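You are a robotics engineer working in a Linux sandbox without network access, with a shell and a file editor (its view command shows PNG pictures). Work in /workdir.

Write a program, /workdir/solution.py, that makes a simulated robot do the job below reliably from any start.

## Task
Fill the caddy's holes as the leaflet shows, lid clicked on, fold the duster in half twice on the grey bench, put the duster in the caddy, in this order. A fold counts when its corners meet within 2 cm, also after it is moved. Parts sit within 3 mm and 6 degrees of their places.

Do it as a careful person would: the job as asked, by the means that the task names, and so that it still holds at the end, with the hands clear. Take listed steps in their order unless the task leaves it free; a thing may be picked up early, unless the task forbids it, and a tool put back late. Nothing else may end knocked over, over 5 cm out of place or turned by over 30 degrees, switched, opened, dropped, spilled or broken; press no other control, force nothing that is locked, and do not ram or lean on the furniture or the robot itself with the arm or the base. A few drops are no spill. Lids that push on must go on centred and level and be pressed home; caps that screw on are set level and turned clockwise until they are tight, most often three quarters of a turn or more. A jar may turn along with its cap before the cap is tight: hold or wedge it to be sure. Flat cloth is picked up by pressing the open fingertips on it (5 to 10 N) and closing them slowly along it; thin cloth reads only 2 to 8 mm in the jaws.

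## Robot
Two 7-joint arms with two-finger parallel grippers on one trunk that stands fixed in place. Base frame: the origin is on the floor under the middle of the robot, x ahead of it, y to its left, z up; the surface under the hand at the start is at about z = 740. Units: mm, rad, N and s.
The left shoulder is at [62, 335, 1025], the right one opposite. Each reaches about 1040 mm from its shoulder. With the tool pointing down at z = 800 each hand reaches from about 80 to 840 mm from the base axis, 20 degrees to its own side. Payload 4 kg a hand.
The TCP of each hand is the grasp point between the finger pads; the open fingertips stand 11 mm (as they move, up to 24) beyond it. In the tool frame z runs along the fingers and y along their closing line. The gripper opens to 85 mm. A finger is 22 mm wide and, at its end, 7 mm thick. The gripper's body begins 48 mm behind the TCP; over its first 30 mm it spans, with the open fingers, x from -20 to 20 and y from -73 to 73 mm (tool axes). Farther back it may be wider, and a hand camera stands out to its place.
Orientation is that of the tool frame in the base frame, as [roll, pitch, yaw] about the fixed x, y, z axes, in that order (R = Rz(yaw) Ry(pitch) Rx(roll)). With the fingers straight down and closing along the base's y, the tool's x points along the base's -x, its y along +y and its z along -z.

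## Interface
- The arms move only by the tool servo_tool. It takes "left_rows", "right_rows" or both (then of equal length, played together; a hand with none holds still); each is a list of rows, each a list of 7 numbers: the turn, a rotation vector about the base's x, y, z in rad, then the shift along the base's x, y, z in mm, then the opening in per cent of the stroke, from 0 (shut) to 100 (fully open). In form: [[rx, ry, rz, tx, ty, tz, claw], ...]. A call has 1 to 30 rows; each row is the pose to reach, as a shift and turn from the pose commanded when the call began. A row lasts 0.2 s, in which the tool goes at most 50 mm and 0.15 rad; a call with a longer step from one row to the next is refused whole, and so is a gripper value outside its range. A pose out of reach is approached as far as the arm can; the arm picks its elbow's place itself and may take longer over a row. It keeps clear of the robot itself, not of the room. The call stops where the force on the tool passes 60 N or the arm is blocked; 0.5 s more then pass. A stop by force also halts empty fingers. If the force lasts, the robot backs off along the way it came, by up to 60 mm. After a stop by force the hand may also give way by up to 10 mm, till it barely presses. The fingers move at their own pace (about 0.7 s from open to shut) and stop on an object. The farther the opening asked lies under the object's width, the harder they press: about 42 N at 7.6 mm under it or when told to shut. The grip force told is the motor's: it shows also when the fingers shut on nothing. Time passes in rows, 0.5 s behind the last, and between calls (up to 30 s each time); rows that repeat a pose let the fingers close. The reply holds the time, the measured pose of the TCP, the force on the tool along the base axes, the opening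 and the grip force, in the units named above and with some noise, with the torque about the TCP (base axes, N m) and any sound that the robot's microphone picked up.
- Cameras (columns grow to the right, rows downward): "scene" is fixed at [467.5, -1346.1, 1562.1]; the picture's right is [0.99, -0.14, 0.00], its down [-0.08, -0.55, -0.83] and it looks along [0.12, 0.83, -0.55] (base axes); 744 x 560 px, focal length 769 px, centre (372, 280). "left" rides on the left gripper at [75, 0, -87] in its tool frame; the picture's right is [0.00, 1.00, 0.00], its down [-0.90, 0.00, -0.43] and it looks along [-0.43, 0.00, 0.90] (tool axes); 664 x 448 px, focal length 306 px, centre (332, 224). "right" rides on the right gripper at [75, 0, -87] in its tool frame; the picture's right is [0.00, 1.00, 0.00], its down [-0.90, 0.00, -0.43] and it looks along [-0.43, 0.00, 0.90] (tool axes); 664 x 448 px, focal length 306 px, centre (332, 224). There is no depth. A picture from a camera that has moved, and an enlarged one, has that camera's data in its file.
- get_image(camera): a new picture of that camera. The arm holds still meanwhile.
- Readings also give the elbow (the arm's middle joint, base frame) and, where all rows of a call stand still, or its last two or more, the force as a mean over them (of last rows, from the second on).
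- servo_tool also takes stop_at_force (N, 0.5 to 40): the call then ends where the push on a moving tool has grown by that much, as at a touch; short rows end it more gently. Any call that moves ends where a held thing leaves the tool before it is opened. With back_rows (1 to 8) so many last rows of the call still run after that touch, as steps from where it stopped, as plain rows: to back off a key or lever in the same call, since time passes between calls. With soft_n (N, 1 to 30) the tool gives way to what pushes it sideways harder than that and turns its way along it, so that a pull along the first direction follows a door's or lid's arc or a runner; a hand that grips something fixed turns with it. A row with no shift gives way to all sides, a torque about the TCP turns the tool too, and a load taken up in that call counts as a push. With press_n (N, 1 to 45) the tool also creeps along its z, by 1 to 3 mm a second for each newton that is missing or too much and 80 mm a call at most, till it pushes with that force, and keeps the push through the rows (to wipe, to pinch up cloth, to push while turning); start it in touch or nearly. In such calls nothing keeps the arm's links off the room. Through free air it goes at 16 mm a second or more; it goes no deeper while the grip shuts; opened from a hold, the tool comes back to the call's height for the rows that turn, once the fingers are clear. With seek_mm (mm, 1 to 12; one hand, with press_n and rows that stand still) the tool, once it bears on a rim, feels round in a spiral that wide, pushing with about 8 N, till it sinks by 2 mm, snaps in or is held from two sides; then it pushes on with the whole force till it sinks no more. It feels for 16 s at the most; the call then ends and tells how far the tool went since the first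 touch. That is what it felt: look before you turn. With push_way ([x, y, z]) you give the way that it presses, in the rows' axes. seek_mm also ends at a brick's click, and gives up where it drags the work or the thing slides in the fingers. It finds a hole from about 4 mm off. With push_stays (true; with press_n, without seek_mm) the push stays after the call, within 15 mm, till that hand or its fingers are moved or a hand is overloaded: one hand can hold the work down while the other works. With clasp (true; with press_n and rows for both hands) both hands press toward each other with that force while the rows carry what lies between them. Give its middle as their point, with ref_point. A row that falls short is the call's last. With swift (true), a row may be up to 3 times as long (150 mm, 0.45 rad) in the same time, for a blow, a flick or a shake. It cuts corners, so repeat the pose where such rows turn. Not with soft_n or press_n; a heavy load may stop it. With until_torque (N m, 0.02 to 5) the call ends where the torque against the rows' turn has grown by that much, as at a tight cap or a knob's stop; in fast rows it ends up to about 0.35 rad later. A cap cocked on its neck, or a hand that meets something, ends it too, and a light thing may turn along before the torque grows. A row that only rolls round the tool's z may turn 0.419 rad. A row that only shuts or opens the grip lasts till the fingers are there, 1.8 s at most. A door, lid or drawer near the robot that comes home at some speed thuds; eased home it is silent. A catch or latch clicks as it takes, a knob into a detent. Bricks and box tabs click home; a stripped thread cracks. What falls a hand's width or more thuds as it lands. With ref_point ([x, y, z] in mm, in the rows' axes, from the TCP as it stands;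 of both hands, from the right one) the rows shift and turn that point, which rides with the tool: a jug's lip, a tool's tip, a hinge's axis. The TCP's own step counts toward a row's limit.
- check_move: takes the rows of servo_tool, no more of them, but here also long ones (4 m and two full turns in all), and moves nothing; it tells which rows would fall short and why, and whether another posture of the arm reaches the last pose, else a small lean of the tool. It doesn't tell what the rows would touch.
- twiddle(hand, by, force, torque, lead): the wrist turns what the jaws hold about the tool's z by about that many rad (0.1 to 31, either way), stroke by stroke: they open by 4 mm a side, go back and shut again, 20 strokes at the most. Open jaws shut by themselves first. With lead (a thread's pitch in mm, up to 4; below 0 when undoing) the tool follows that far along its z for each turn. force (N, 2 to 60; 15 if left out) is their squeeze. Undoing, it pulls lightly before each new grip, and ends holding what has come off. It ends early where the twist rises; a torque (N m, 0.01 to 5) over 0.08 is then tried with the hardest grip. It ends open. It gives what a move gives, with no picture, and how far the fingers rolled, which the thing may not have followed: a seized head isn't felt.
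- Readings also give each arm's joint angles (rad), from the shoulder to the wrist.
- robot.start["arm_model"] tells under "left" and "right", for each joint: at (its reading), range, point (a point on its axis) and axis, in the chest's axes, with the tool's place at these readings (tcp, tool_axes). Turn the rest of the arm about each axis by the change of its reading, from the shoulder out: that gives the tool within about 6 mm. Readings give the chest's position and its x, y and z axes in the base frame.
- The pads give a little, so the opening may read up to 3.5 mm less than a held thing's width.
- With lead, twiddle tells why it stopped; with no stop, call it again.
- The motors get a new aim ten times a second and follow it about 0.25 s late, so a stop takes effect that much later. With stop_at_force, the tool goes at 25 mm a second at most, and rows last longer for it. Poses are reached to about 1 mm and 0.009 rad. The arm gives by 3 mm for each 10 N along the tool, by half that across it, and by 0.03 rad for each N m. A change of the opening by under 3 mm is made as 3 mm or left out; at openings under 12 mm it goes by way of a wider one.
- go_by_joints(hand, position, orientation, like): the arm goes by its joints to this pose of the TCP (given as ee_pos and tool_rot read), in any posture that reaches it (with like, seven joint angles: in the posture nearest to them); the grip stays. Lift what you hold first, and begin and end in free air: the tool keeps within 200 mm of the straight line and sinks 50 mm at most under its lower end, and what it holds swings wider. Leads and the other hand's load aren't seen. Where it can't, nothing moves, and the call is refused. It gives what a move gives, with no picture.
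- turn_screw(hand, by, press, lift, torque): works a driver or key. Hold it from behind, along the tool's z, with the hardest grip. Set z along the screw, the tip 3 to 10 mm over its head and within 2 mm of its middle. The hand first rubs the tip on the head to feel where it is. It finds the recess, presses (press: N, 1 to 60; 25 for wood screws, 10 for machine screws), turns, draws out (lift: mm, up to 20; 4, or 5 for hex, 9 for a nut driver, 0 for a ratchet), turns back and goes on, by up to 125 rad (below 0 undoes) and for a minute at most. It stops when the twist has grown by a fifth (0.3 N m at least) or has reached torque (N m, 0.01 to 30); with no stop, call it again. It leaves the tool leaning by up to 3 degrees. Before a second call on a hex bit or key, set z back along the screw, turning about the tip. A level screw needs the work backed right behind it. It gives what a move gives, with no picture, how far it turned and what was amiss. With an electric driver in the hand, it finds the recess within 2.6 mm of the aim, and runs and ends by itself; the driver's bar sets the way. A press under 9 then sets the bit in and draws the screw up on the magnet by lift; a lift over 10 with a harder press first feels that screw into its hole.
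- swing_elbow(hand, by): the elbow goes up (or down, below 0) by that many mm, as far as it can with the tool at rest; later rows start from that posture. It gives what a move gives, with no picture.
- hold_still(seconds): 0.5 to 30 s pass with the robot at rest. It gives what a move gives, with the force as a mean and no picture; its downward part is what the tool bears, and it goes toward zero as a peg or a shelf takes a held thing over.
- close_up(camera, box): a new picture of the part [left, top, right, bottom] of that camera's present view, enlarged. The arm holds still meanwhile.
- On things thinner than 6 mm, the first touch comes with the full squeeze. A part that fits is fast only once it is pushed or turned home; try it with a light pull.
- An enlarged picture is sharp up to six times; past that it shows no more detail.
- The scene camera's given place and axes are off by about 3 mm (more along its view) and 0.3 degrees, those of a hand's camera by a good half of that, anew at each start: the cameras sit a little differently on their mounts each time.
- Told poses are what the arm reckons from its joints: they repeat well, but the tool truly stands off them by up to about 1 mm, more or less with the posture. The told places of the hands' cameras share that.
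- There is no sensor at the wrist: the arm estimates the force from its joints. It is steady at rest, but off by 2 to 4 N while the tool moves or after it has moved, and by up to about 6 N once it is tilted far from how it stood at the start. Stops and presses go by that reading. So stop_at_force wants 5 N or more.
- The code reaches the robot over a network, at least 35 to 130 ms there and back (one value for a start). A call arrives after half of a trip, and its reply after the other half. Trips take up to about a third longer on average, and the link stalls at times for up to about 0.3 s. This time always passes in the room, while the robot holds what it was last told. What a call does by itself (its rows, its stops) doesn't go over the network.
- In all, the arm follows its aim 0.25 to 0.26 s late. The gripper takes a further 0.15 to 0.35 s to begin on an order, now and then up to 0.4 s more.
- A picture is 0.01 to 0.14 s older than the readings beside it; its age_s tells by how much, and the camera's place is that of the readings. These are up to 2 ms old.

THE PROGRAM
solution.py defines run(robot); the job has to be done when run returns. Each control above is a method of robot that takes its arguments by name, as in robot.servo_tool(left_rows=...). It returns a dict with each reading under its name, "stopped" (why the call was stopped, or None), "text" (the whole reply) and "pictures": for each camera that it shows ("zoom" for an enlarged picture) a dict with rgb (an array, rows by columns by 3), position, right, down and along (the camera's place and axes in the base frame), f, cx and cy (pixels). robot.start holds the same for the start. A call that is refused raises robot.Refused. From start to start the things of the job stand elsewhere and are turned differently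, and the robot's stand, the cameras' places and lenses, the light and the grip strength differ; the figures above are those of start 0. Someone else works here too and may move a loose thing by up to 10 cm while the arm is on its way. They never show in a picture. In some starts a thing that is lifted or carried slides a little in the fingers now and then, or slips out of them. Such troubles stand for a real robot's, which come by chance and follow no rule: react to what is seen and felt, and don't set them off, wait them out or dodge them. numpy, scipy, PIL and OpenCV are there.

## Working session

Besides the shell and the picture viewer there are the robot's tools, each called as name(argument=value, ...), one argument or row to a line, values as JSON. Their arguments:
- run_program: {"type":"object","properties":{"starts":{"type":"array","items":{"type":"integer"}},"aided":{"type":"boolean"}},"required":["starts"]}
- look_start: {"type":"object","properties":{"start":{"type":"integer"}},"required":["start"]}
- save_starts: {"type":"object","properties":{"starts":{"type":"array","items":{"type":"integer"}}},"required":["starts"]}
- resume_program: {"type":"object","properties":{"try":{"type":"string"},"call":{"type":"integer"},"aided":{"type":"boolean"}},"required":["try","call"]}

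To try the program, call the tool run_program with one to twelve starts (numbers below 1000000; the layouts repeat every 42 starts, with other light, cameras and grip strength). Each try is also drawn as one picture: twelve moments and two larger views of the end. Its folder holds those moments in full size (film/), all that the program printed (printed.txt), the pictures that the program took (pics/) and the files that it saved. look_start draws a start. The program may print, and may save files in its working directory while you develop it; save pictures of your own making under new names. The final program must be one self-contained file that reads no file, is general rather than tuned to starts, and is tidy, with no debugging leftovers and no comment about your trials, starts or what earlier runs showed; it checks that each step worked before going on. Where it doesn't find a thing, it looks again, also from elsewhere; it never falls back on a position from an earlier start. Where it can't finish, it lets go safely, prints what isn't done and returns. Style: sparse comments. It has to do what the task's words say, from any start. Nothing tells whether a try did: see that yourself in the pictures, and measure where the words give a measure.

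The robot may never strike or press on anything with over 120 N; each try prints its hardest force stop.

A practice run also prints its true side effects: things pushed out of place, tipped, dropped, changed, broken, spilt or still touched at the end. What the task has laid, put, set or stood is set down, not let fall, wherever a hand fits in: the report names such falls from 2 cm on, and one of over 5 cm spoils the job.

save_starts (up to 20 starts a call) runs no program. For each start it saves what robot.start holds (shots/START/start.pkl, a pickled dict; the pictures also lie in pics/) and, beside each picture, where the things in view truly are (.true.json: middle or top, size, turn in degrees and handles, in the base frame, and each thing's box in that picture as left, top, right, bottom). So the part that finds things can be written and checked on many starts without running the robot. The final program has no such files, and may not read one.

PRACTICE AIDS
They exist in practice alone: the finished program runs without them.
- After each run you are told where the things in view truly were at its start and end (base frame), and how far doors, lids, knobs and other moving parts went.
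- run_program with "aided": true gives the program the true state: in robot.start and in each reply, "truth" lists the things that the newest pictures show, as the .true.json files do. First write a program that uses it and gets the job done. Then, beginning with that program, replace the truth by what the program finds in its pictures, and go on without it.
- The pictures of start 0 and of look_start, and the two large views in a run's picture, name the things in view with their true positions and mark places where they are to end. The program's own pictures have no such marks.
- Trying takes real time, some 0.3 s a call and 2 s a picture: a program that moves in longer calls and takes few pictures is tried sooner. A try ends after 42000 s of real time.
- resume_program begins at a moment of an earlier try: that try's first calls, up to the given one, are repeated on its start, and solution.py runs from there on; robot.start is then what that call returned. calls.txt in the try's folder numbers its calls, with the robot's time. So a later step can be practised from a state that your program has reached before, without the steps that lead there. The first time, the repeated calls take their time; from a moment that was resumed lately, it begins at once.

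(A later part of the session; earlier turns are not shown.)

```bash
cd /workdir && cat src/e_outline.py src/f_cloth.py
```

```text
CLOTH = 312.0
HALF = CLOTH / 2
CLOTH_Z = BENCH_Z + 1.5
Tip = collections.namedtuple("Tip", "point outward angle doubt index")


class Outline:
    """The duster's outline on the bench: anticlockwise points 2 mm apart round what all views show as yellow."""

    def __init__(self, views, middle, z=CLOTH_Z, least=3000):
        steps = np.arange(-380, 380.0)
        places = at(middle, z) + np.dstack([*np.meshgrid(steps, steps), np.zeros((len(steps),) * 2)])
        pixels = [view.project(places).astype(np.float32) for view in views]
        seen = np.array([cv2.remap(view.open, p, None, cv2.INTER_LINEAR) > 0.99 for view, p in zip(views, pixels)])
        self.masks = [view.yellow().astype(np.float32) for view in views]
        yellow = np.array([cv2.remap(mask, p, None, cv2.INTER_LINEAR) for mask, p in zip(self.masks, pixels)])
        cover = cv2.GaussianBlur(np.where(seen, yellow, 1).min(0) * seen.any(0), (0, 0), 1.5) > 0.5
        contours = cv2.findContours(cover.astype(np.uint8), cv2.RETR_EXTERNAL, cv2.CHAIN_APPROX_NONE)[0]
        if not contours or max(map(cv2.contourArea, contours)) < least:
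            raise Failed("the duster is not in sight")
        columns, rows = max(contours, key=cv2.contourArea)[::-1, 0].T
        self.views = views
        self.whole = ndimage.minimum_filter(seen.any(0), 9, mode="constant")[rows, columns].all()
        rough = ndimage.gaussian_filter1d(places[rows, columns, :2], 1.5, axis=0, mode="wrap")
        run = np.r_[0, np.cumsum(np.linalg.norm(np.diff(rough, axis=0), axis=1))]
        self.points = np.stack([np.interp(np.arange(0, run[-1], 2), run, axis) for axis in rough.T], 1)
        moments = cv2.moments(self.points.astype(np.float32))
        self.area = moments["m00"]
        self.middle = np.array([moments["m10"], moments["m01"]]) / self.area

    def arm(self, index, first, last):
        """A point, the direction and the roughness of the stretch from first to last millimetre after a point."""
        some = self.points.take(index + np.arange(first // 2, last // 2, np.sign(last - first)), 0, mode="wrap")
        _, spread, directions = np.linalg.svd(some - some.mean(0), full_matrices=False)
        return some.mean(0), directions[0] * np.sign(directions[0] @ (some[-1] - some[0])), spread[1] / math.sqrt(len(some))

    def tip(self, index):
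        """A point of the outline, with the doubt that it is a flat corner: about 1 for a sure one, 3 for an even chance."""
        point, angles = self.points[index], []
        for reach in (100, 44):
            (_, back, rough), (_, ahead, rougher) = self.arm(index, -4, -reach), self.arm(index, 4, reach)
            angles.append(((bearing(back) - bearing(ahead)) % (2 * math.pi), max(rough, rougher)))
        (wide, roughness), (angle, _) = angles
        outward = bearing(-back - ahead)
        near = self.points.take(index + np.arange(-30, 31), 0, mode="wrap")
        fringe = near[:, None] - across(np.gradient(near, axis=0).T).T[:, None] * np.arange(0.5, 8, 0.5)[:, None]
        fringe = np.dstack([fringe, np.full(fringe.shape[:2], CLOTH_Z)])
        spill = sum(sample(mask, view.project(fringe)).sum(1).mean() for mask, view in zip(self.masks, self.views))
        fan = [at(point - r * way(outward + a * angle), CLOTH_Z) for r in range(14, 60, 4) for a in np.linspace(-0.35, 0.35, 7)]
        shading = np.mean([sample(cv2.GaussianBlur(view.tones[..., 2], (0, 0), 1.2), view.project(fan)).std() for view in self.views])
        doubt = 0.8 * abs(wide - math.pi / 2) + 0.3 * abs(angle - math.pi / 2) + 0.2 * roughness + 0.25 * spill + 9 * min(shading, 0.2)
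        return Tip(point, outward, angle, doubt, index)

    def tips(self):
        before, after = (np.roll(self.points, k, 0) - self.points for k in (9, -9))
        angles = (np.arctan2(*before.T[::-1]) - np.arctan2(*after.T[::-1])) % (2 * math.pi)
        return [self.tip(i) for i in np.flatnonzero((angles < 2.5) & (angles == ndimage.minimum_filter1d(angles, 21, mode="wrap")))]

    def corner(self, near, within):
        """The point that stands out most round a corner of about this place and direction."""
        close = np.linalg.norm(self.points - near[:2], axis=1) < within + 25
        point = self.points[np.argmax(np.where(close, self.points @ way(near[2]), -math.inf))]
        if norm(point - near[:2]) > within:
            raise Failed("the duster's corner is not where it should be")
        return point

    def extent(self, frame, aside):
        """Where the duster begins and ends along a frame, so far to its left."""
        u, v = into(frame, self.points)
        band = np.abs(v - aside) < 12
        return np.array([np.median(u[band & half]) if (band & half).any() else 0.0 for half in (u < 0, u > 0)])

    def box(self, yaw):
        """The frame, turned nearly by yaw, and the size of the tightest rectangle."""
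        yaw += wrap(math.radians(cv2.minAreaRect(self.points.astype(np.float32))[2]) - yaw, math.pi / 2)
        local = np.array(into(np.array([0, 0, yaw]), self.points))
        note("box", np.ptp(local, axis=1), self.area / np.ptp(local, axis=1).prod())
        return at(out_of(np.array([0, 0, yaw]), (local.min(1) + local.max(1)) / 2), yaw), np.ptp(local, axis=1)
PRESS = {"press_n": 10, "push_way": [0, 0, -1]}
LIGHT_PRESS = {**PRESS, "press_n": 5}
RNG = __import__('random').Random()


def tip_pose(tip, axes, width=2.0):
    """The pose of a hand whose fingertips are at a point."""
    return tip - fingertip(width) * axes[:, 2] + (8 * abs(axes[2, 0]) + (width / 2 + 6) * abs(axes[2, 1])) * UP, axes


def gap(balls, others):
    return float((np.linalg.norm(balls[:, None, :3] - others[:, :3], axis=2) - others[:, 3] - balls[:, 3:]).min())


def posed_arm(hand, pos, axes, width, joints=None):
    joints = plain_posture(hand, pos, axes) if joints is None else joints
    return np.r_[placed(hand_balls(width), pos, axes), forearm_balls(hand, joints)]


def moved(spot, start, goal):
    """Where a spot (x, y, yaw) gets to as it rides with a frame from start to goal."""
    return at(out_of(goal, into(start, spot)), spot[2] + goal[2] - start[2])


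def ahead(frame, by):
    return frame + at(by * way(frame[2]), 0)


def corners_of(edge, length):
    """The corners at the right and at the left end of an edge."""
    return [at(out_of(edge, (0, side * length / 2)), edge[2] + side * math.pi / 4) for side in (-1, 1)]


def corner_spot(tip, edge):
    """Where to pinch a corner so that the ridge runs along the held edge."""
    side = math.copysign(math.pi / 4, wrap(tip.outward - edge))
    return at(tip.point - 39 * way(tip.outward - side) - 22 * way(tip.outward + side), tip.outward + side)


def carrying(hand, spot, height, tilt=0.0):
    """The cost and the pose of the easy way nearest to a tilt to have the fingertips over a spot (x, y, heading)."""
    outward = unit(spot[:2] - SHOULDER[hand][:2])
    poses = [(abs(lean), tip_pose(at(spot, BENCH_Z + height), leaning(spot[2], tilt + lean * outward))) for lean in np.arange(-4, 12) / 10]
    return cheapest([(lean + 2 * strain(hand, *pose) ** 6, pose) for lean, pose in poses])


def splay(spots, hand, more):
    """The lean that keeps a hand off the other one."""
    inward = spots.get(OTHER[hand], spots[hand])[:2] - spots[hand][:2]
    return unit(inward) * max(0.0, 240 - norm(inward)) / 420 + more * unit(unit(inward) - [0, SIDE[hand]])


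class Hands:
    """Pinches cloth up, carries it and lets it go. A spot is x, y and the heading of a hand."""

    def __init__(self, place):
        self.place, self.rig = place, place.rig
        self.opening = 60.0

    def tip(self, hand):
        return self.rig.pos(hand) + fingertip(self.rig.width(hand)) * self.rig.axes(hand)[:, 2]

    def fault(self, routes, width):
        """By how much the arms would miss their room or their reach on these routes."""
        rig, tracks = self.rig, {hand: [] for hand in routes}
        for legs in zip(*(rig.legs(hand, goals) for hand, goals in routes.items())):
            count = max(2 + int(length / 35 + angle / 0.25) for _, length, angle in legs)
            for hand, (pose, _, _) in zip(routes, legs):
                tracks[hand] += map(pose, np.linspace(0, 1, count)[1:])
        arms, worst = {hand: itertools.repeat(self.place.arm_balls(hand)) for hand in HANDS}, 0.0
        for hand, poses in tracks.items():
            postures = rehearse(hand, rig.joints(hand), poses)
            arms[hand] = [posed_arm(hand, *pose, width, joints) for pose, joints in zip(poses, postures)]
            worst = max(worst, 2 - self.place.clearance(np.concatenate(arms[hand])), 60 * (max(map(joint_strain, postures)) - 1.3))
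            worst > 0 and note("FAULT", hand, self.place.clearance(np.concatenate(arms[hand])), max(postures, key=joint_strain), int(np.argmax(list(map(joint_strain, postures)))), len(postures))
        min(map(gap, arms["left"], arms["right"])) < 12 and note("FAULT gap", min(map(gap, arms["left"], arms["right"])), np.argmin(list(map(gap, arms["left"], arms["right"]))), len(poses))
        return max(worst, 12 - min(map(gap, arms["left"], arms["right"])))

    def approaches(self, poses):
        """Routes for both hands to their poses: straight, or with one hand coming in last from its own side."""
        yield {hand: [pose] for hand, pose in poses.items()}
        for share, late in itertools.product((0.3, 0.7), HANDS):
            pos, axes = poses[late]
            aside = pos + share * (PARK[late][0] - pos)
            swing = wrap(bearing(aside - SHOULDER[late]) - bearing(pos - SHOULDER[late]))
            yield {late: [(aside, turn(swing * UP) @ axes), poses[late]], OTHER[late]: [poses[OTHER[late]]] * 2}

    def go(self, poses, claw):
        """Brings both empty hands to their poses."""
        rig = self.rig
        for allowed in (0, 6):
            for hand in HANDS:
                self.place.straighten(hand, 25 - 3 * allowed)
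            routes = next((one for one in self.approaches(poses) if self.fault(one, claw) <= allowed), None)
            if routes:
                rig.follow(routes, dict.fromkeys(HANDS, claw))
                if all(rig.is_at(hand, *poses[hand]) for hand in HANDS):
                    return
            self.withdraw()
        raise Failed("the hands did not reach their places")

    def withdraw(self):
        """Takes the hands away from each other and parks them."""
        for hand in sorted(HANDS, key=lambda hand: self.fault({hand: [PARK[hand]]}, STROKE)):
            route = {hand: [(0.6 * self.rig.pos(hand) + 0.4 * PARK[hand][0], None)]}
            if self.fault(route, self.rig.width(hand)) <= 8:
                self.rig.follow(route)
            self.place.park(hand)

    def stances(self, hand, spot, heading):
        """The ways to set a hand's fingertips on a spot, as (cost, axes, balls)."""
        found = []
        for pitch in (0, 0.1, -0.1, 0.2, -0.2, 0.4, -0.4, 0.6, -0.6, 0.8):
            pos, axes = tip_pose(at(spot, BENCH_Z), leaning(heading, pitch * way(spot[2])), self.opening)
            effort = max(strain(hand, pos, axes), strain(hand, pos + 70 * UP, axes))
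            if effort < 1:
                balls = posed_arm(hand, pos, axes, self.opening)
                room = self.place.clearance(balls)
                balls[-4:, 3] += (15, 28, 35, 35)  # the elbow may sag
                if room > 4:
                    found.append((1.5 * effort ** 2 + max(2 * pitch, -5 * pitch) + max(0, 15 - room) / 6, axes, balls))
        return found

    def plan(self, spots, ends):
        """The cost and the (spot, axes) of the best pinches at these spots, or half a turn from them, that can be taken to the ends."""
        choices = []
        for hand, spot in spots.items():
            choices.append([])
            for swing in ([0, 0, 0], [0, 0, math.pi]):
                roll = wrap(spot[2] + swing[2] - bearing(spot[:2] - SHOULDER[hand][:2]))
                last = roll + ends[hand][2] - spot[2] - wrap(bearing(ends[hand] - SHOULDER[hand]) - bearing(spot - SHOULDER[hand]))
                stances = self.stances(hand, spot, spot[2] + swing[2]) if abs(last) < 2.3 else []
                later = carrying(hand, ends[hand] + swing, 0)[0] if stances else math.inf
                if later < 2.5:
                    choices[-1] += [(cost + later + 0.2 * (abs(roll) + abs(last)), spot + swing, *rest) for cost, *rest in stances]
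        for chosen in sorted(itertools.product(*choices), key=lambda some: sum(option[0] for option in some)):
            if len(chosen) == 1 or gap(chosen[0][3], chosen[1][3]) > 18:
                return sum(option[0] for option in chosen), {hand: option[1:3] for hand, option in zip(spots, chosen)}
        return math.inf, None

    def over(self, plan, height):
        return {hand: tip_pose(at(spot, BENCH_Z + height), axes, self.opening) for hand, (spot, axes) in plan.items()}

    def stroke(self, shifts, opening, rows, **options):
        """Moves the fingertips evenly along the bench while the jaws go to an opening."""
        rig = self.rig
        rig.play({hand: [(rig.pos(hand) + t * at(shift, 0), rig.axes(hand), rig.claw[hand] + t * (opening - rig.claw[hand]))
                         for t in np.minimum(np.arange(1, rows + 2) / rows, 1)] for hand, shift in shifts.items()}, **options)

    def lift(self, hands, by=70, speed=120):
        self.rig.follow({hand: [(self.rig.pos(hand) + by * UP, None)] for hand in hands}, speed=speed)

    def pinch(self, plan, shifts):
        """Presses the open fingertips on their spots, shuts them along the bench and lifts what they have gathered."""
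        rig = self.rig
        for height, speed in ((7, 80), (1, 14)):
            rig.follow({hand: [pose] for hand, pose in self.over(plan, height).items()}, speed=speed)
        rig.jaws(dict.fromkeys(plan, self.opening), 1, **PRESS)
        self.stroke(shifts, 0, 11, **PRESS)
        for _ in range(2):
            stuck = {hand: rig.width(hand) for hand in plan if rig.width(hand) > 20}
            if stuck:
                rig.claw.update(stuck)
                rig.jaws(dict.fromkeys(stuck, 0), 7, **PRESS)
        before = [rig.width(h) for h in plan]
        self.lift(plan, 40, 60)
        note("pinched", before, [rig.width(h) for h in plan], [round(float(rig.axes(h)[2, 0]), 1) for h in plan])
        self.check_hold(plan)

    def check_hold(self, hands):
        if min(map(self.rig.width, hands)) < 0.5:
            raise Failed("the duster is not in the jaws")

    def sweep(self, stops, speed=130, tilt=0.0, **options):
        """Carries the cloth through stops, each a height and the spots of the holding hands."""
        for more in (0, 0.15, 0.3, 0.5):
            routes = {hand: [carrying(hand, spots[hand], height, tilt + splay(spots, hand, more))[1] for height, spots in stops]
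                      for hand in stops[0][1]}
            if self.fault(routes, 2) <= 10 * more:
                break
        else:
            raise Failed("the arms have no room to carry the duster")
        self.rig.follow(routes, speed=speed, **options)
        self.check_hold(routes)
        if not options and not all(self.rig.is_at(hand, *poses[-1], 12) for hand, poses in routes.items()):
            raise Failed("the hands did not reach their places")

    def release(self, hands, direction, depth, rise=4):
        """Lets a held edge slide off the leading fingers and wipes it down with the others."""
        steps = (0, 0), (0, 0), (0, 1), (3, 4), (depth + 15, rise), (depth + 20, 80)
        routes = {hand: [(self.rig.pos(hand) + at(forward * direction, up), None) for forward, up in steps] for hand in hands}
        self.rig.follow(routes, dict.fromkeys(hands, 26), 40)

    def span(self):
        return norm(self.tip("left") - self.tip("right"))

    def tension(self):
        return (self.rig.force("left") - self.rig.force("right")) @ unit(self.tip("right") - self.tip("left")) / 2

    def let_go(self, middle):
        """Sets down whatever the hands hold of the duster round a place."""
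        rig = self.rig
        shut = [hand for hand in HANDS if rig.claw[hand] < 5]
        full = [hand for hand in shut if rig.width(hand) > 0.5]
        held = np.mean([self.tip(hand) for hand in full], 0) if full else at(middle, BENCH_Z)
        if held[2] > BENCH_Z + 60:
            for share, height in ((1, 25), (0.6, 60), (0.3, 60), (1, 200)):
                spots = {hand: at(self.tip(hand)[:2] + share * (middle - held[:2]), split_axes(rig.axes(hand))[0]) for hand in shut}
                routes = {hand: [carrying(hand, spots[hand], h)[1] for h in (held[2] - BENCH_Z, height)] for hand in shut}
                if self.fault(routes, 50) <= 8:
                    rig.follow(routes, speed=120)
                    break
        if shut:
            rig.jaws(dict.fromkeys(shut, 50), 3)
        rig.follow({hand: [(at(rig.pos(hand), max(rig.pos(hand)[2], 870)), None)] for hand in HANDS})
```

```bash
cd /workdir && cat src/g_brink.py src/h_duster.py
```

```text
INSET = 14.0
OVERHANG = 22.0
FORWARD = np.array([1.0, 0.0])


def rolled(axes, angle):
    """A tool orientation with its fingertips swung away from the robot."""
    return turn([0, -angle, 0]) @ axes


class Brink:
    """Work at the bench's front edge, where a finger gets under all layers of the cloth that stands out over it.

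    A step is the forward shift and the height of the nearer fingertip from a hand's point, and the hand's tilt.
    """

    def __init__(self, hands):
        self.hands, self.place, self.rig = hands, hands.place, hands.rig
        bench = self.place.bench
        self.x = bench[0] - BENCH_HALF[0] + bench[1] * bench[2]
        self.upright, self.points = {}, {}
        lanes = itertools.product(np.arange(-100, 201, 10), (0.5, 0.45, 0.4), np.arange(-0.2, 0.31, 0.05))
        self.y, self.tilt, self.slant = min(lanes, key=lambda lane: self.lane_cost(*lane))

    def pose(self, hand, step, width=2.0):
        forward, height, tilt = step
        axes = rolled(self.upright[hand], tilt)
        tip = at(self.points[hand] + forward * FORWARD, BENCH_Z + height)
        return tip + width / 2 * rolled(np.eye(3), tilt)[:, 0] - fingertip(width) * axes[:, 2], axes

    def pair_up(self, middle, slant):
        self.upright = {hand: leaning(SIDE[hand] * math.pi / 2, (0, slant)) for hand in HANDS}
        self.points = {hand: middle + np.array([0, (HALF / 2 - INSET) * SIDE[hand]]) for hand in HANDS}

    def effort(self, steps):
        poses = [(hand, *self.pose(hand, step)) for hand in self.points for step in steps]
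        worst = max(strain(*pose) for pose in poses)
        if worst > 1.1:
            return 50 * worst
        room = min(self.place.clearance(placed(hand_balls(70), pos, axes)) for _, pos, axes in poses)
        return 2 * worst ** 4 + max(0, 15 - room) / 4

    def lane_cost(self, y, tilt, slant):
        self.pair_up(np.array([self.x, y]), slant)
        room = self.place.room_on_bench(lattice(np.linspace(40, CLOTH, 7), (-HALF / 2, HALF / 2)) + [self.x, y]).min()
        return self.effort([(-7, 5, tilt)]) + 12 * (0.5 - tilt) + 4 * abs(slant) + abs(y) / 300 + (max(0, 35 - room) / 18) ** 2

    def go(self, *steps, width=0.0, speed=70):
        routes = {hand: [self.pose(hand, step, max(width, 2)) for step in steps] for hand in self.points}
        self.rig.follow(routes, dict.fromkeys(routes, width), speed)
        if not all(self.rig.is_at(hand, *poses[-1], 12) for hand, poses in routes.items()):
            raise Failed("the hands did not reach their places")

    def easy(self, forward, height, tilt):
        """The step with the tilt nearest to this one that the arms reach with ease."""
        def cost(step):
            return abs(step[2] - tilt) + 2 * max(strain(hand, *self.pose(hand, step)) for hand in self.points) ** 6
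        return min(((forward, height, other) for other in np.arange(-0.6, 0.61, 0.05)), key=cost)

    @contextlib.contextmanager
    def side_by_side(self):
        """Has both hands over the edge with their cameras outward and their wrists bent backward, which lets them tilt both ways."""
        rig, self.points = self.rig, {}
        apart = {hand: (at((430, 230 * SIDE[hand]), 960), leaning(SIDE[hand] * math.pi / 2, 0.15 * FORWARD)) for hand in HANDS}
        self.hands.go({hand: (pos, tool_axes(0.0)) for hand, (pos, _) in apart.items()}, 4)
        try:
            for hand, pose in apart.items():
                rig.unwind(hand, *pose, backhand_posture(hand, *pose, 0.4))
            self.pair_up(np.array([self.x, self.y]), self.slant)
            self.go(self.easy(40, 110, 0.2), width=4, speed=185)
            yield
        finally:
            if rig.claw["left"] == 0:
                with contextlib.suppress(Failed):
                    self.pair_up(np.array([self.x, self.y]), self.slant)
                    self.go(self.easy(60, 120, 0.2), self.easy(200, 30, 0))
                rig.jaws(dict.fromkeys(HANDS, 40), 3)
            rig.follow({hand: [(at(rig.pos(hand), max(rig.pos(hand)[2], 860)), None), pose] for hand, pose in apart.items()})
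            for hand, (pos, _) in apart.items():
                rig.unwind(hand, pos, tool_axes(0.0))

    def draw(self, edge, inset, overhang):
        """Slides the cloth with the shut fingertips until an edge of it stands out over the bench's."""
        rig, goal = self.rig, np.array([self.x - overhang, self.y, math.pi])
        shift = at(goal - edge, wrap(goal[2] - edge[2]))

        def poses(frame, height):
            spin = turn((frame[2] - math.pi) * UP)
            return {hand: tip_pose(at(out_of(frame, (-inset, -62 * SIDE[hand])), BENCH_Z + height), spin @ rolled(axes, 0.15))
                    for hand, axes in self.upright.items()}
        for height, speed in ((60, 185), (12, 80), (4, 14)):
            rig.follow({hand: [pose] for hand, pose in poses(edge, height).items()}, dict.fromkeys(HANDS, 4), speed)
        rig.jaws(dict.fromkeys(HANDS, 4), **LIGHT_PRESS)
        sunk = {hand: rig.pos(hand)[2] - pos[2] for hand, (pos, _) in poses(edge, 4).items()}
        rows = [poses(edge + t * shift, 4) for t in [*eased(3 + int(norm(shift * [1, 1, 250]) / 9)), 1]]
        rig.play({hand: [(row[hand][0] + sunk[hand] * UP, row[hand][1], 4) for row in rows] for hand in HANDS}, **LIGHT_PRESS)
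        self.hands.lift(HANDS, 40)

    def crease(self, edge):
        """Presses a folded edge flat."""
        for aside in (-16, 5, 26):
            self.points = {hand: out_of(edge, (-10, -aside - 61 * SIDE[hand])) for hand in HANDS}
            self.go((0, 40, 0.1), width=4, speed=185)
            self.go(*[(0, height, 0.1) for height in (8, 0, 0, 40)], width=4, speed=80)

    def sight(self, hand, point, z, radius=70):
        return Outline([self.rig.peer(hand, at(point, z), radius)], point[:2], z, 300)

    def scoop(self, depth, rise, droop, tilt):
        """Raises the overhanging edge at the hands' points with the nearer fingers and shuts the others on it."""
        width = min(STROKE, (depth + droop + 4) / math.sin(tilt))
        forward, low = depth * math.sin(tilt), -depth * math.cos(tilt)
        self.go((forward - 22, 25, tilt), (forward - 14, low - droop / 2, tilt), (forward - 2, low - droop, tilt), width=width)
        rows = [((forward + max(h, 0) ** 2 / 150 + min(h, 15) / 8, low + h, tilt), width, width) for h in np.linspace(-droop, rise, 12)]
        (forward, height, _), count = rows[-1][0], int(width / 3.3)
        for row in range(count + 3):
            asked, now = np.interp((row + 1, row - 0.5), (0, count), (width, 0))
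            rows.append(((forward + max(0, 5 - now / 2), height + max(0, 3 - now / 4), tilt), max(now, 2), asked))
        for some in (rows[:12], rows[12:]):
            self.rig.play({hand: [(*self.pose(hand, step, now), asked) for step, now, asked in some] for hand in self.points})
        if max(map(self.rig.width, self.points)) > 8:
            self.rig.jaws(dict.fromkeys(self.points, 0), 4)
        widths = list(map(self.rig.width, self.points))
        note("scooped", widths)
        if min(widths) < 0.5 or max(widths) > 8:
            self.go((forward + 12, height + 6, tilt), width=30)
            self.go((-10, height - 6, tilt), (-20, height + 30, tilt), width=width)
            raise Failed("the duster's edge did not come into the jaws")

    def turn_over(self, length):
        """Takes the overhanging end of a strip by its corners and lays them on those of the other end."""
        depth, near = 16.0, np.array([self.x - OVERHANG, self.y, math.pi])
        self.pair_up(near[:2], self.slant)
        self.go((-15, 25, self.tilt), width=70, speed=120)
        for hand, corner in zip(HANDS, corners_of(near, HALF)):
            self.points[hand] = self.sight(hand, corner, BENCH_Z - 3).corner(corner, 30) - [0, INSET * SIDE[hand]]
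        note("near", *self.points.values())
        if max(point[0] for point in self.points.values()) > self.x - 12:
            raise Failed("the duster does not stand out over the edge")
        self.scoop(depth, 17, 14, self.tilt)
        span = self.points["left"][1] - self.points["right"][1]
        self.points = {hand: np.array([self.x, self.y + span / 2 * SIDE[hand]]) for hand in HANDS}
        self.go((-5, 80, 0.3), (-20, 180, 0.05), (30, 155, 0), speed=90)
        self.hands.check_hold(HANDS)
        cnote(self, "high")
        far = np.array([self.x + length - 140, self.y, 0])
        corners = {hand: self.sight(hand, corner, CLOTH_Z, 90).corner(corner, 55) for hand, corner in zip(HANDS[::-1], corners_of(far, HALF))}
        note("far", *corners.values())
        return corners, span, depth

    def lay_on(self, corners, span, depth, leader):
        """Lays the held end on these corners, the leading hand's most exactly."""
        side = corners[leader][1] - INSET * SIDE[leader]
        self.points = {hand: np.array([corners[hand][0] - depth - 13, side + (hand != leader) * span * SIDE[hand]]) for hand in HANDS}
        last = self.easy(0, 20, -0.6)
        self.go(self.easy(-65, 110, -0.3), (-20, 55, last[2]), last)
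        self.hands.release(HANDS, FORWARD, depth)

    def take_spine(self, hand, slant, depth):
        """Takes the overhanging fold of the packet by its middle and lifts it until it hangs."""
        self.upright = {hand: leaning(-SIDE[hand] * math.pi / 2, (0, slant))}
        self.points = {hand: np.array([self.x - OVERHANG, self.y])}
        high = self.pose(hand, (30, 150, 0.5), STROKE)
        self.place.park(OTHER[hand])
        self.rig.unwind(hand, *high, plain_posture(hand, *high, 0.3))
        self.go((-15, 35, 0.5), width=STROKE, speed=120)
        edge = self.sight(hand, self.points[hand] + 20 * FORWARD, CLOTH_Z + 1, 90).points
        edge = edge[np.abs(edge[:, 1] - self.y) < 11, 0]
        if not len(edge) or abs(edge.min() - self.x + 30) > 14:
            raise Failed("the duster does not stand out over the edge")
        self.points[hand][0] = edge.min()
        self.scoop(depth, 52, 10, 0.5)
        self.points[hand][0] = self.x
        self.go((25, 80, 0.3), self.easy(80, 150, 0.1), self.easy(100, 225, 0), speed=90)
        self.hands.check_hold([hand])
DRAG = 65.0
OPENING = 62.0
SPINE_DEPTH = 26.0
Pass = collections.namedtuple("Pass", "cost spots start goal")


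def handings(start, goal):
    """The ways for two hands to take an edge to a goal without crossing, as (cost, hands from its right end, goal)."""
    for hands, easy in ((HANDS[::-1], 0), (HANDS, math.pi)):
        first, last = wrap(start[2] - easy), wrap(goal[2] - easy)
        if max(abs(first), abs(last)) < 1.9:
            yield 0.1 * first ** 2 + 0.2 * last ** 2, hands, at(goal, start[2] + last - first)


class Duster:
    """Spreads the duster, folds it and puts it away. An edge is a frame whose yaw points off the cloth."""

    def __init__(self, place):
        self.place, self.rig, self.hands = place, place.rig, Hands(place)
        self.middle = place.heap.mean(0)
        self.tried, self.released, self.balked = [], [], []
        self.hold, self.length, self.open_side = {}, CLOTH, None
        self.brink = Brink(self.hands)
        self.square = self.room_to_spread()

    def room_to_spread(self):
        """The frame on the bench where the spread duster has the most room within easy reach."""
        frames = lattice(np.arange(280, 860, 15), np.arange(-420, 620, 24), np.arange(-0.6, 0.61, 0.15))

        def spots(point):
            c, s = np.cos(frames[:, 2]), np.sin(frames[:, 2])
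            return frames[:, :2] + np.c_[c * point[0] - s * point[1], s * point[0] + c * point[1]]
        cost = 0.5 * frames[:, 2] ** 2
        for more, wanted, scale in ((0, 40, 16), (50, 20, 40)):
            points = lattice(np.linspace(-HALF - more, HALF + more, 5), np.linspace(-HALF, HALF, 5))
            cost += (np.maximum(wanted - np.min([self.place.room_on_bench(spots(p)) for p in points], 0), 0) / scale) ** 2
        for hand, forward in itertools.product(HANDS, (-125, 125)):
            far = np.linalg.norm(spots((forward, 125 * SIDE[hand])) - SHOULDER[hand][:2], axis=1)
            cost += (np.maximum(far - 640, 0) / 60) ** 2 + (np.maximum(380 - far, 0) / 60) ** 2 + far / 3000
        return frames[np.argmin(cost)]

    def lookout(self, hand, point):
        options = []
        for back, height in itertools.product(np.arange(-120, 500, 40), (440, 380)):
            camera = at(point + [-30, 170 * SIDE[hand]], BENCH_Z + height)
            camera[:2] -= back * unit((camera - SHOULDER[hand])[:2])
            sight = unit(at(point, BENCH_Z) - camera)
            axes = turn(np.cross(-UP, sight)) @ tool_axes(bearing(camera - SHOULDER[hand]) / 2, 0.2)
            pos = camera - axes @ CAMERA_AT
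            options.append((abs(back) / 100 - height / 100 + 30 * max(strain(hand, pos, axes) - 0.7, 0), pos, axes))
        return cheapest(options)[1:]

    def look(self):
        """The duster's outline in two wide views and in two close ones."""
        for _ in range(3):
            aim = self.middle
            self.hands.go({hand: self.lookout(hand, aim) for hand in HANDS}, STROKE)
            outline = Outline([self.place.picture(hand) for hand in HANDS], aim)
            self.middle = outline.middle
            if outline.whole and norm(outline.middle - aim) < 70 or norm(outline.middle - aim) < 20:
                break
        radius = np.linalg.norm(outline.points - self.middle, axis=1).max() + 15
        close = Outline([self.rig.peer(hand, at(self.middle, CLOTH_Z), radius) for hand in HANDS], self.middle)
        cnote(self, "LOOK area %.2f" % (close.area / CLOTH ** 2))
        return outline, close

    def doubt(self, tip):
        return tip.doubt + 0.7 * sum(norm(tip.point - spot) < 55 for spot in self.tried)

    def edge_passes(self, outline):
        """Ways to take the duster by what may be neighbouring corners and lay it out."""
        for first, second in itertools.permutations(outline.tips(), 2):
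            chord = norm(second.point - first.point)
            start = at((first.point + second.point) / 2, bearing(second.point - first.point) - math.pi / 2)
            beyond = into(start, outline.points)[0]
            if chord < 160 or beyond.max() > 30 - beyond.min():
                continue
            skew = abs(wrap(first.outward - start[2] + math.pi / 4)) + abs(wrap(second.outward - start[2] - math.pi / 4))
            again = all(any(norm(tip.point - spot) < 80 for spot in self.released) for tip in (first, second))
            cost = self.doubt(first) + self.doubt(second) + 0.4 * skew + max(0, 280 - chord) / 22 + beyond.max() / 50
            cost += 2.5 * (chord > CLOTH + 15) + 3 * again
            for hands, yaw in ((HANDS[::-1], self.square[2]), (HANDS, self.square[2] + math.pi)):
                swing = wrap(yaw - start[2])
                spots = {hand: corner_spot(tip, start[2]) for hand, tip in zip(hands, (first, second))}
                if abs(swing) < 1.9:
                    yield Pass(cost + 0.1 * swing ** 2, spots, start, ahead(at(self.square, start[2] + swing), HALF - 55))

    def choose(self, passes, weight=0.25):
        """The cheapest of these passes that the hands can make, with its plan in place of its spots."""
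        best = Pass(math.inf, None, None, None)
        for one in sorted(passes, key=lambda one: one.cost):
            if one.cost < best.cost:
                effort, plan = self.hands.plan(one.spots, {hand: moved(spot, one.start, one.goal) for hand, spot in one.spots.items()})
                balks = sum(norm(one.spots[hand][:2] - spot[:2]) < 45 for hand, spot in self.balked if hand in one.spots)
                best = cheapest([best, one._replace(cost=one.cost + weight * effort + balks, spots=plan)])
        if best.cost == math.inf:
            raise Failed("no hand gets at the duster")
        return best

    def take(self, chosen, slack):
        """Pinches the duster up, drawing the hands together by slack."""
        hands, plan = self.hands, chosen.spots
        note("PASS", "".join(h[0] for h in plan), chosen.cost, 0, [tipinfo(self.rig, s[0]) for s in plan.values()], "|", chosen.start, chosen.goal)
        self.balked += [(hand, spot) for hand, (spot, _) in plan.items()]
        hands.go({**PARK, **hands.over(plan, 70)}, hands.opening)
        middle = np.mean([spot[:2] for spot, _ in plan.values()], 0)
        hands.pinch(plan, {hand: slack * unit(middle - spot[:2]) for hand, (spot, _) in plan.items()})
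        cnote(self, "lifted")
        self.balked = []
        self.hold = {hand: moved(at(hands.tip(hand), spot[2]), chosen.start, np.zeros(3)) for hand, (spot, _) in plan.items()}

    def stops(self, frame, *steps):
        """The stops for the held edge at these distances ahead of a frame and heights."""
        return [(height, {hand: moved(spot, np.zeros(3), ahead(frame, by)) for hand, spot in self.hold.items()}) for by, height in steps]

    def hoist(self, start, goal, first=1.0):
        top = self.length + 35
        self.hands.sweep([self.stops(start + t * (goal - start), (0, share * top))[0] for t, share in ((0, first), (0.25, 1), (0.5, 1), (0.75, 1), (1, 1))])

    def set_span(self, span):
        line = self.hold["left"][:2] - self.hold["right"][:2]
        for hand in HANDS:
            self.hold[hand][:2] += SIDE[hand] * (span - norm(line)) / 2 * unit(line)

    def lay_out(self, outline):
        """Takes the duster up by its likeliest corners, takes up the slack between them and trails it onto the bench."""
        hands = self.hands
        hands.opening, self.length = OPENING, CLOTH - OPENING - 8
        chosen = self.choose(self.edge_passes(outline))
        self.tried = self.tried[-3:] + [spot[:2] for spot, _ in chosen.spots.values()]
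        self.take(chosen, 6)
        self.tried, self.released = [], []
        first, rest = ahead(chosen.goal, -self.length - DRAG), 0.86 * self.length
        self.hoist(at((chosen.start[:2] + self.middle) / 2, chosen.start[2]), first, 0.6)
        for _ in range(5):
            if hands.span() < 345 and hands.tension() < 2.6:
                self.set_span(min(350, hands.span() + 70))
                hands.sweep(self.stops(first, (0, self.length + 35)), 20, stop_at_force=6)
        note("span", hands.span(), hands.tension())
        self.set_span(hands.span() - 2 * max(0, hands.tension() - 2.5))
        hands.sweep(self.stops(chosen.goal, (-self.length - DRAG, self.length + 8), (-rest - 0.3 * DRAG, rest), (-22, 20), (0, 4)), 100)
        self.middle = self.square[:2]
        self.released = [hands.tip(hand)[:2] for hand in HANDS]
        hands.stroke(dict.fromkeys(HANDS, (OPENING / 2 + 4) * way(chosen.goal[2])), OPENING + 6, 9, **LIGHT_PRESS)
        hands.lift(HANDS)

    def middle_passes(self, outline, square):
        """Ways to take the flat duster by a middle line and lay it doubled with one end to the bench's front edge."""
        for quarter in range(4):
            start = square + [0, 0, quarter * math.pi / 2]
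            ends = [at(out_of(start, (np.mean(outline.extent(start, v)), v)), start[2] + math.pi / 2) for v in (28 - HALF, HALF - 28)]
            for back, aside, yaw, side in itertools.product((20, 70), (0, 60, 120), (-0.3, 0, 0.3), (1, -1)):
                strip = ahead(np.array([self.brink.x + back + 100 * abs(yaw), self.brink.y + aside, yaw]), HALF)
                edge = ahead(strip + [0, 0, side * math.pi / 2], HALF / 2)
                room = self.place.room_on_bench(out_of(edge, lattice(np.linspace(-HALF - 45, 10, 4), np.linspace(-HALF, HALF, 5)))).min()
                cost = back / 200 + aside / 200 + 2 * abs(yaw) + (max(0, 20 - room) / 14) ** 2
                for more, hands, goal in handings(start, edge):
                    yield Pass(cost + more + self.dev_swing * abs(goal[2] - start[2]), dict(zip(hands, ends)), start, goal)

    def fold(self, outline, square):
        """Lifts the duster by its middle line and trails it onto the bench doubled."""
        hands = self.hands
        hands.opening, self.length = RNG.choice([60, 72, 84]), 120.0
        self.length = HALF - hands.opening / 2
        self.dev_swing = RNG.choice([-0.5, 0.5])
        chosen = self.choose(self.middle_passes(outline, square), 0.5)
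        note("X fold", hands.opening, abs(chosen.goal[2] - chosen.start[2]))
        self.take(chosen, 0)
        self.released = []
        self.hoist(chosen.start, ahead(chosen.goal, -200))
        cnote(self, "hang")
        depth = HALF - self.length
        hands.sweep(self.stops(chosen.goal, (-200, self.length + 15), (-150, self.length - 20)), 80)
        hands.sweep(self.stops(chosen.goal, (-depth - 40, 45), (-depth - 8, 16)), 80, -0.3 * way(chosen.goal[2]))
        self.middle = ahead(chosen.goal, -HALF / 2)[:2]
        self.open_side = "right" if math.sin(chosen.goal[2]) > 0 else "left"
        hands.release(HANDS, way(chosen.goal[2]), depth)

    def fold_again(self, strip, length):
        with self.brink.side_by_side():
            self.middle = np.array([self.brink.x + 110, self.brink.y])
            self.brink.draw(ahead(strip + [0, 0, math.pi], length / 2), 50, OVERHANG)
            cnote(self, "drawn")
            self.brink.lay_on(*self.brink.turn_over(length), self.open_side)

    def tray_routes(self):
        """Ways to trail the hanging packet over a wall into the tray, as (cost, hand, slant, direction, poses)."""
        brink, tray, length = self.brink, out_of(self.place.caddy, TRAY_MIDDLE), HALF - 6 - SPINE_DEPTH
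        steps = [(-130, length + 95, 0), (-130, length + 12, 0), (-95, length - 2, 0), (-40, length - 45, -0.1),
                 (25, 50, -0.4), (76 - SPINE_DEPTH, 22, -0.5)]
        for hand, slant in itertools.product(HANDS, np.arange(-0.4, 0.41, 0.1)):
            brink.upright = {hand: leaning(-SIDE[hand] * math.pi / 2, (0, slant))}
            brink.points = {hand: np.array([brink.x, brink.y])}
            first = brink.effort([(10, 32, 0.5)]) + 3 * abs(slant)
            for quarter, face in itertools.product((0, 2, 3), (0, math.pi)) if first < 4 else ():
                yaw = self.place.caddy[2] + quarter * math.pi / 2
                cost, poses = first + 0.1 * face, []
                for forward, height, wanted in steps:
                    tip, options = at(tray + forward * way(yaw), CADDY_FLOOR + height), []
                    for tilt in np.arange(-0.5, 0.51, 0.1):
                        axes = turn(yaw * UP) @ rolled(turn(face * UP) @ brink.upright[hand], tilt)
                        pos = tip - fingertip(2) * axes[:, 2]
                        options.append((abs(tilt - wanted) + 2 * strain(hand, pos, axes) ** 6, pos, axes))
                    more, *pose = cheapest(options)
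                    cost += more / 2 + max(0, 12 - self.place.clearance(posed_arm(hand, *pose, 26))) / 3
                    poses.append(tuple(pose))
                hem = out_of(at(tray, yaw), lattice((-160,), (-80, 0, 80), (TRAY_TOP + 10, TRAY_TOP + 150)))
                yield cost + max(0, 15 - self.place.leaflet_distance(hem).min()) / 5, hand, slant, way(yaw), poses

    def stow(self, packet, length):
        """Takes the folded duster by its last fold and lays it in the tray."""
        place, brink, rig, spine = self.place, self.brink, self.rig, ahead(packet + [0, 0, math.pi], length / 2)
        with brink.side_by_side():
            self.middle = np.array([brink.x + 60, brink.y])
            brink.crease(spine)
            brink.draw(ahead(spine, 3), 26, 27)
            cnote(self, "drawn")
        cost, hand, slant, direction, poses = cheapest(self.tray_routes())
        note("X stow", cost, hand, slant, direction, poses[0][1][:2, 1] @ direction)
        brink.take_spine(hand, slant, SPINE_DEPTH)
        cnote(self, "hang")
        zoom_scene(rig, self.hands.tip(hand) - 70 * UP, 110)
        below = (self.hands.tip(hand) + lattice((0,), (-60, 0, 60), (-110, -60, -10)) - rig.pos(hand)) @ rig.axes(hand)
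        place.travel(hand, *poses[0], load=np.c_[below, np.full(len(below), 18)])
        self.middle = out_of(place.caddy, TRAY_MIDDLE)
        rig.follow({hand: poses[1:]}, speed=60)
        self.hands.release([hand], direction, SPINE_DEPTH - 10, 14)
```

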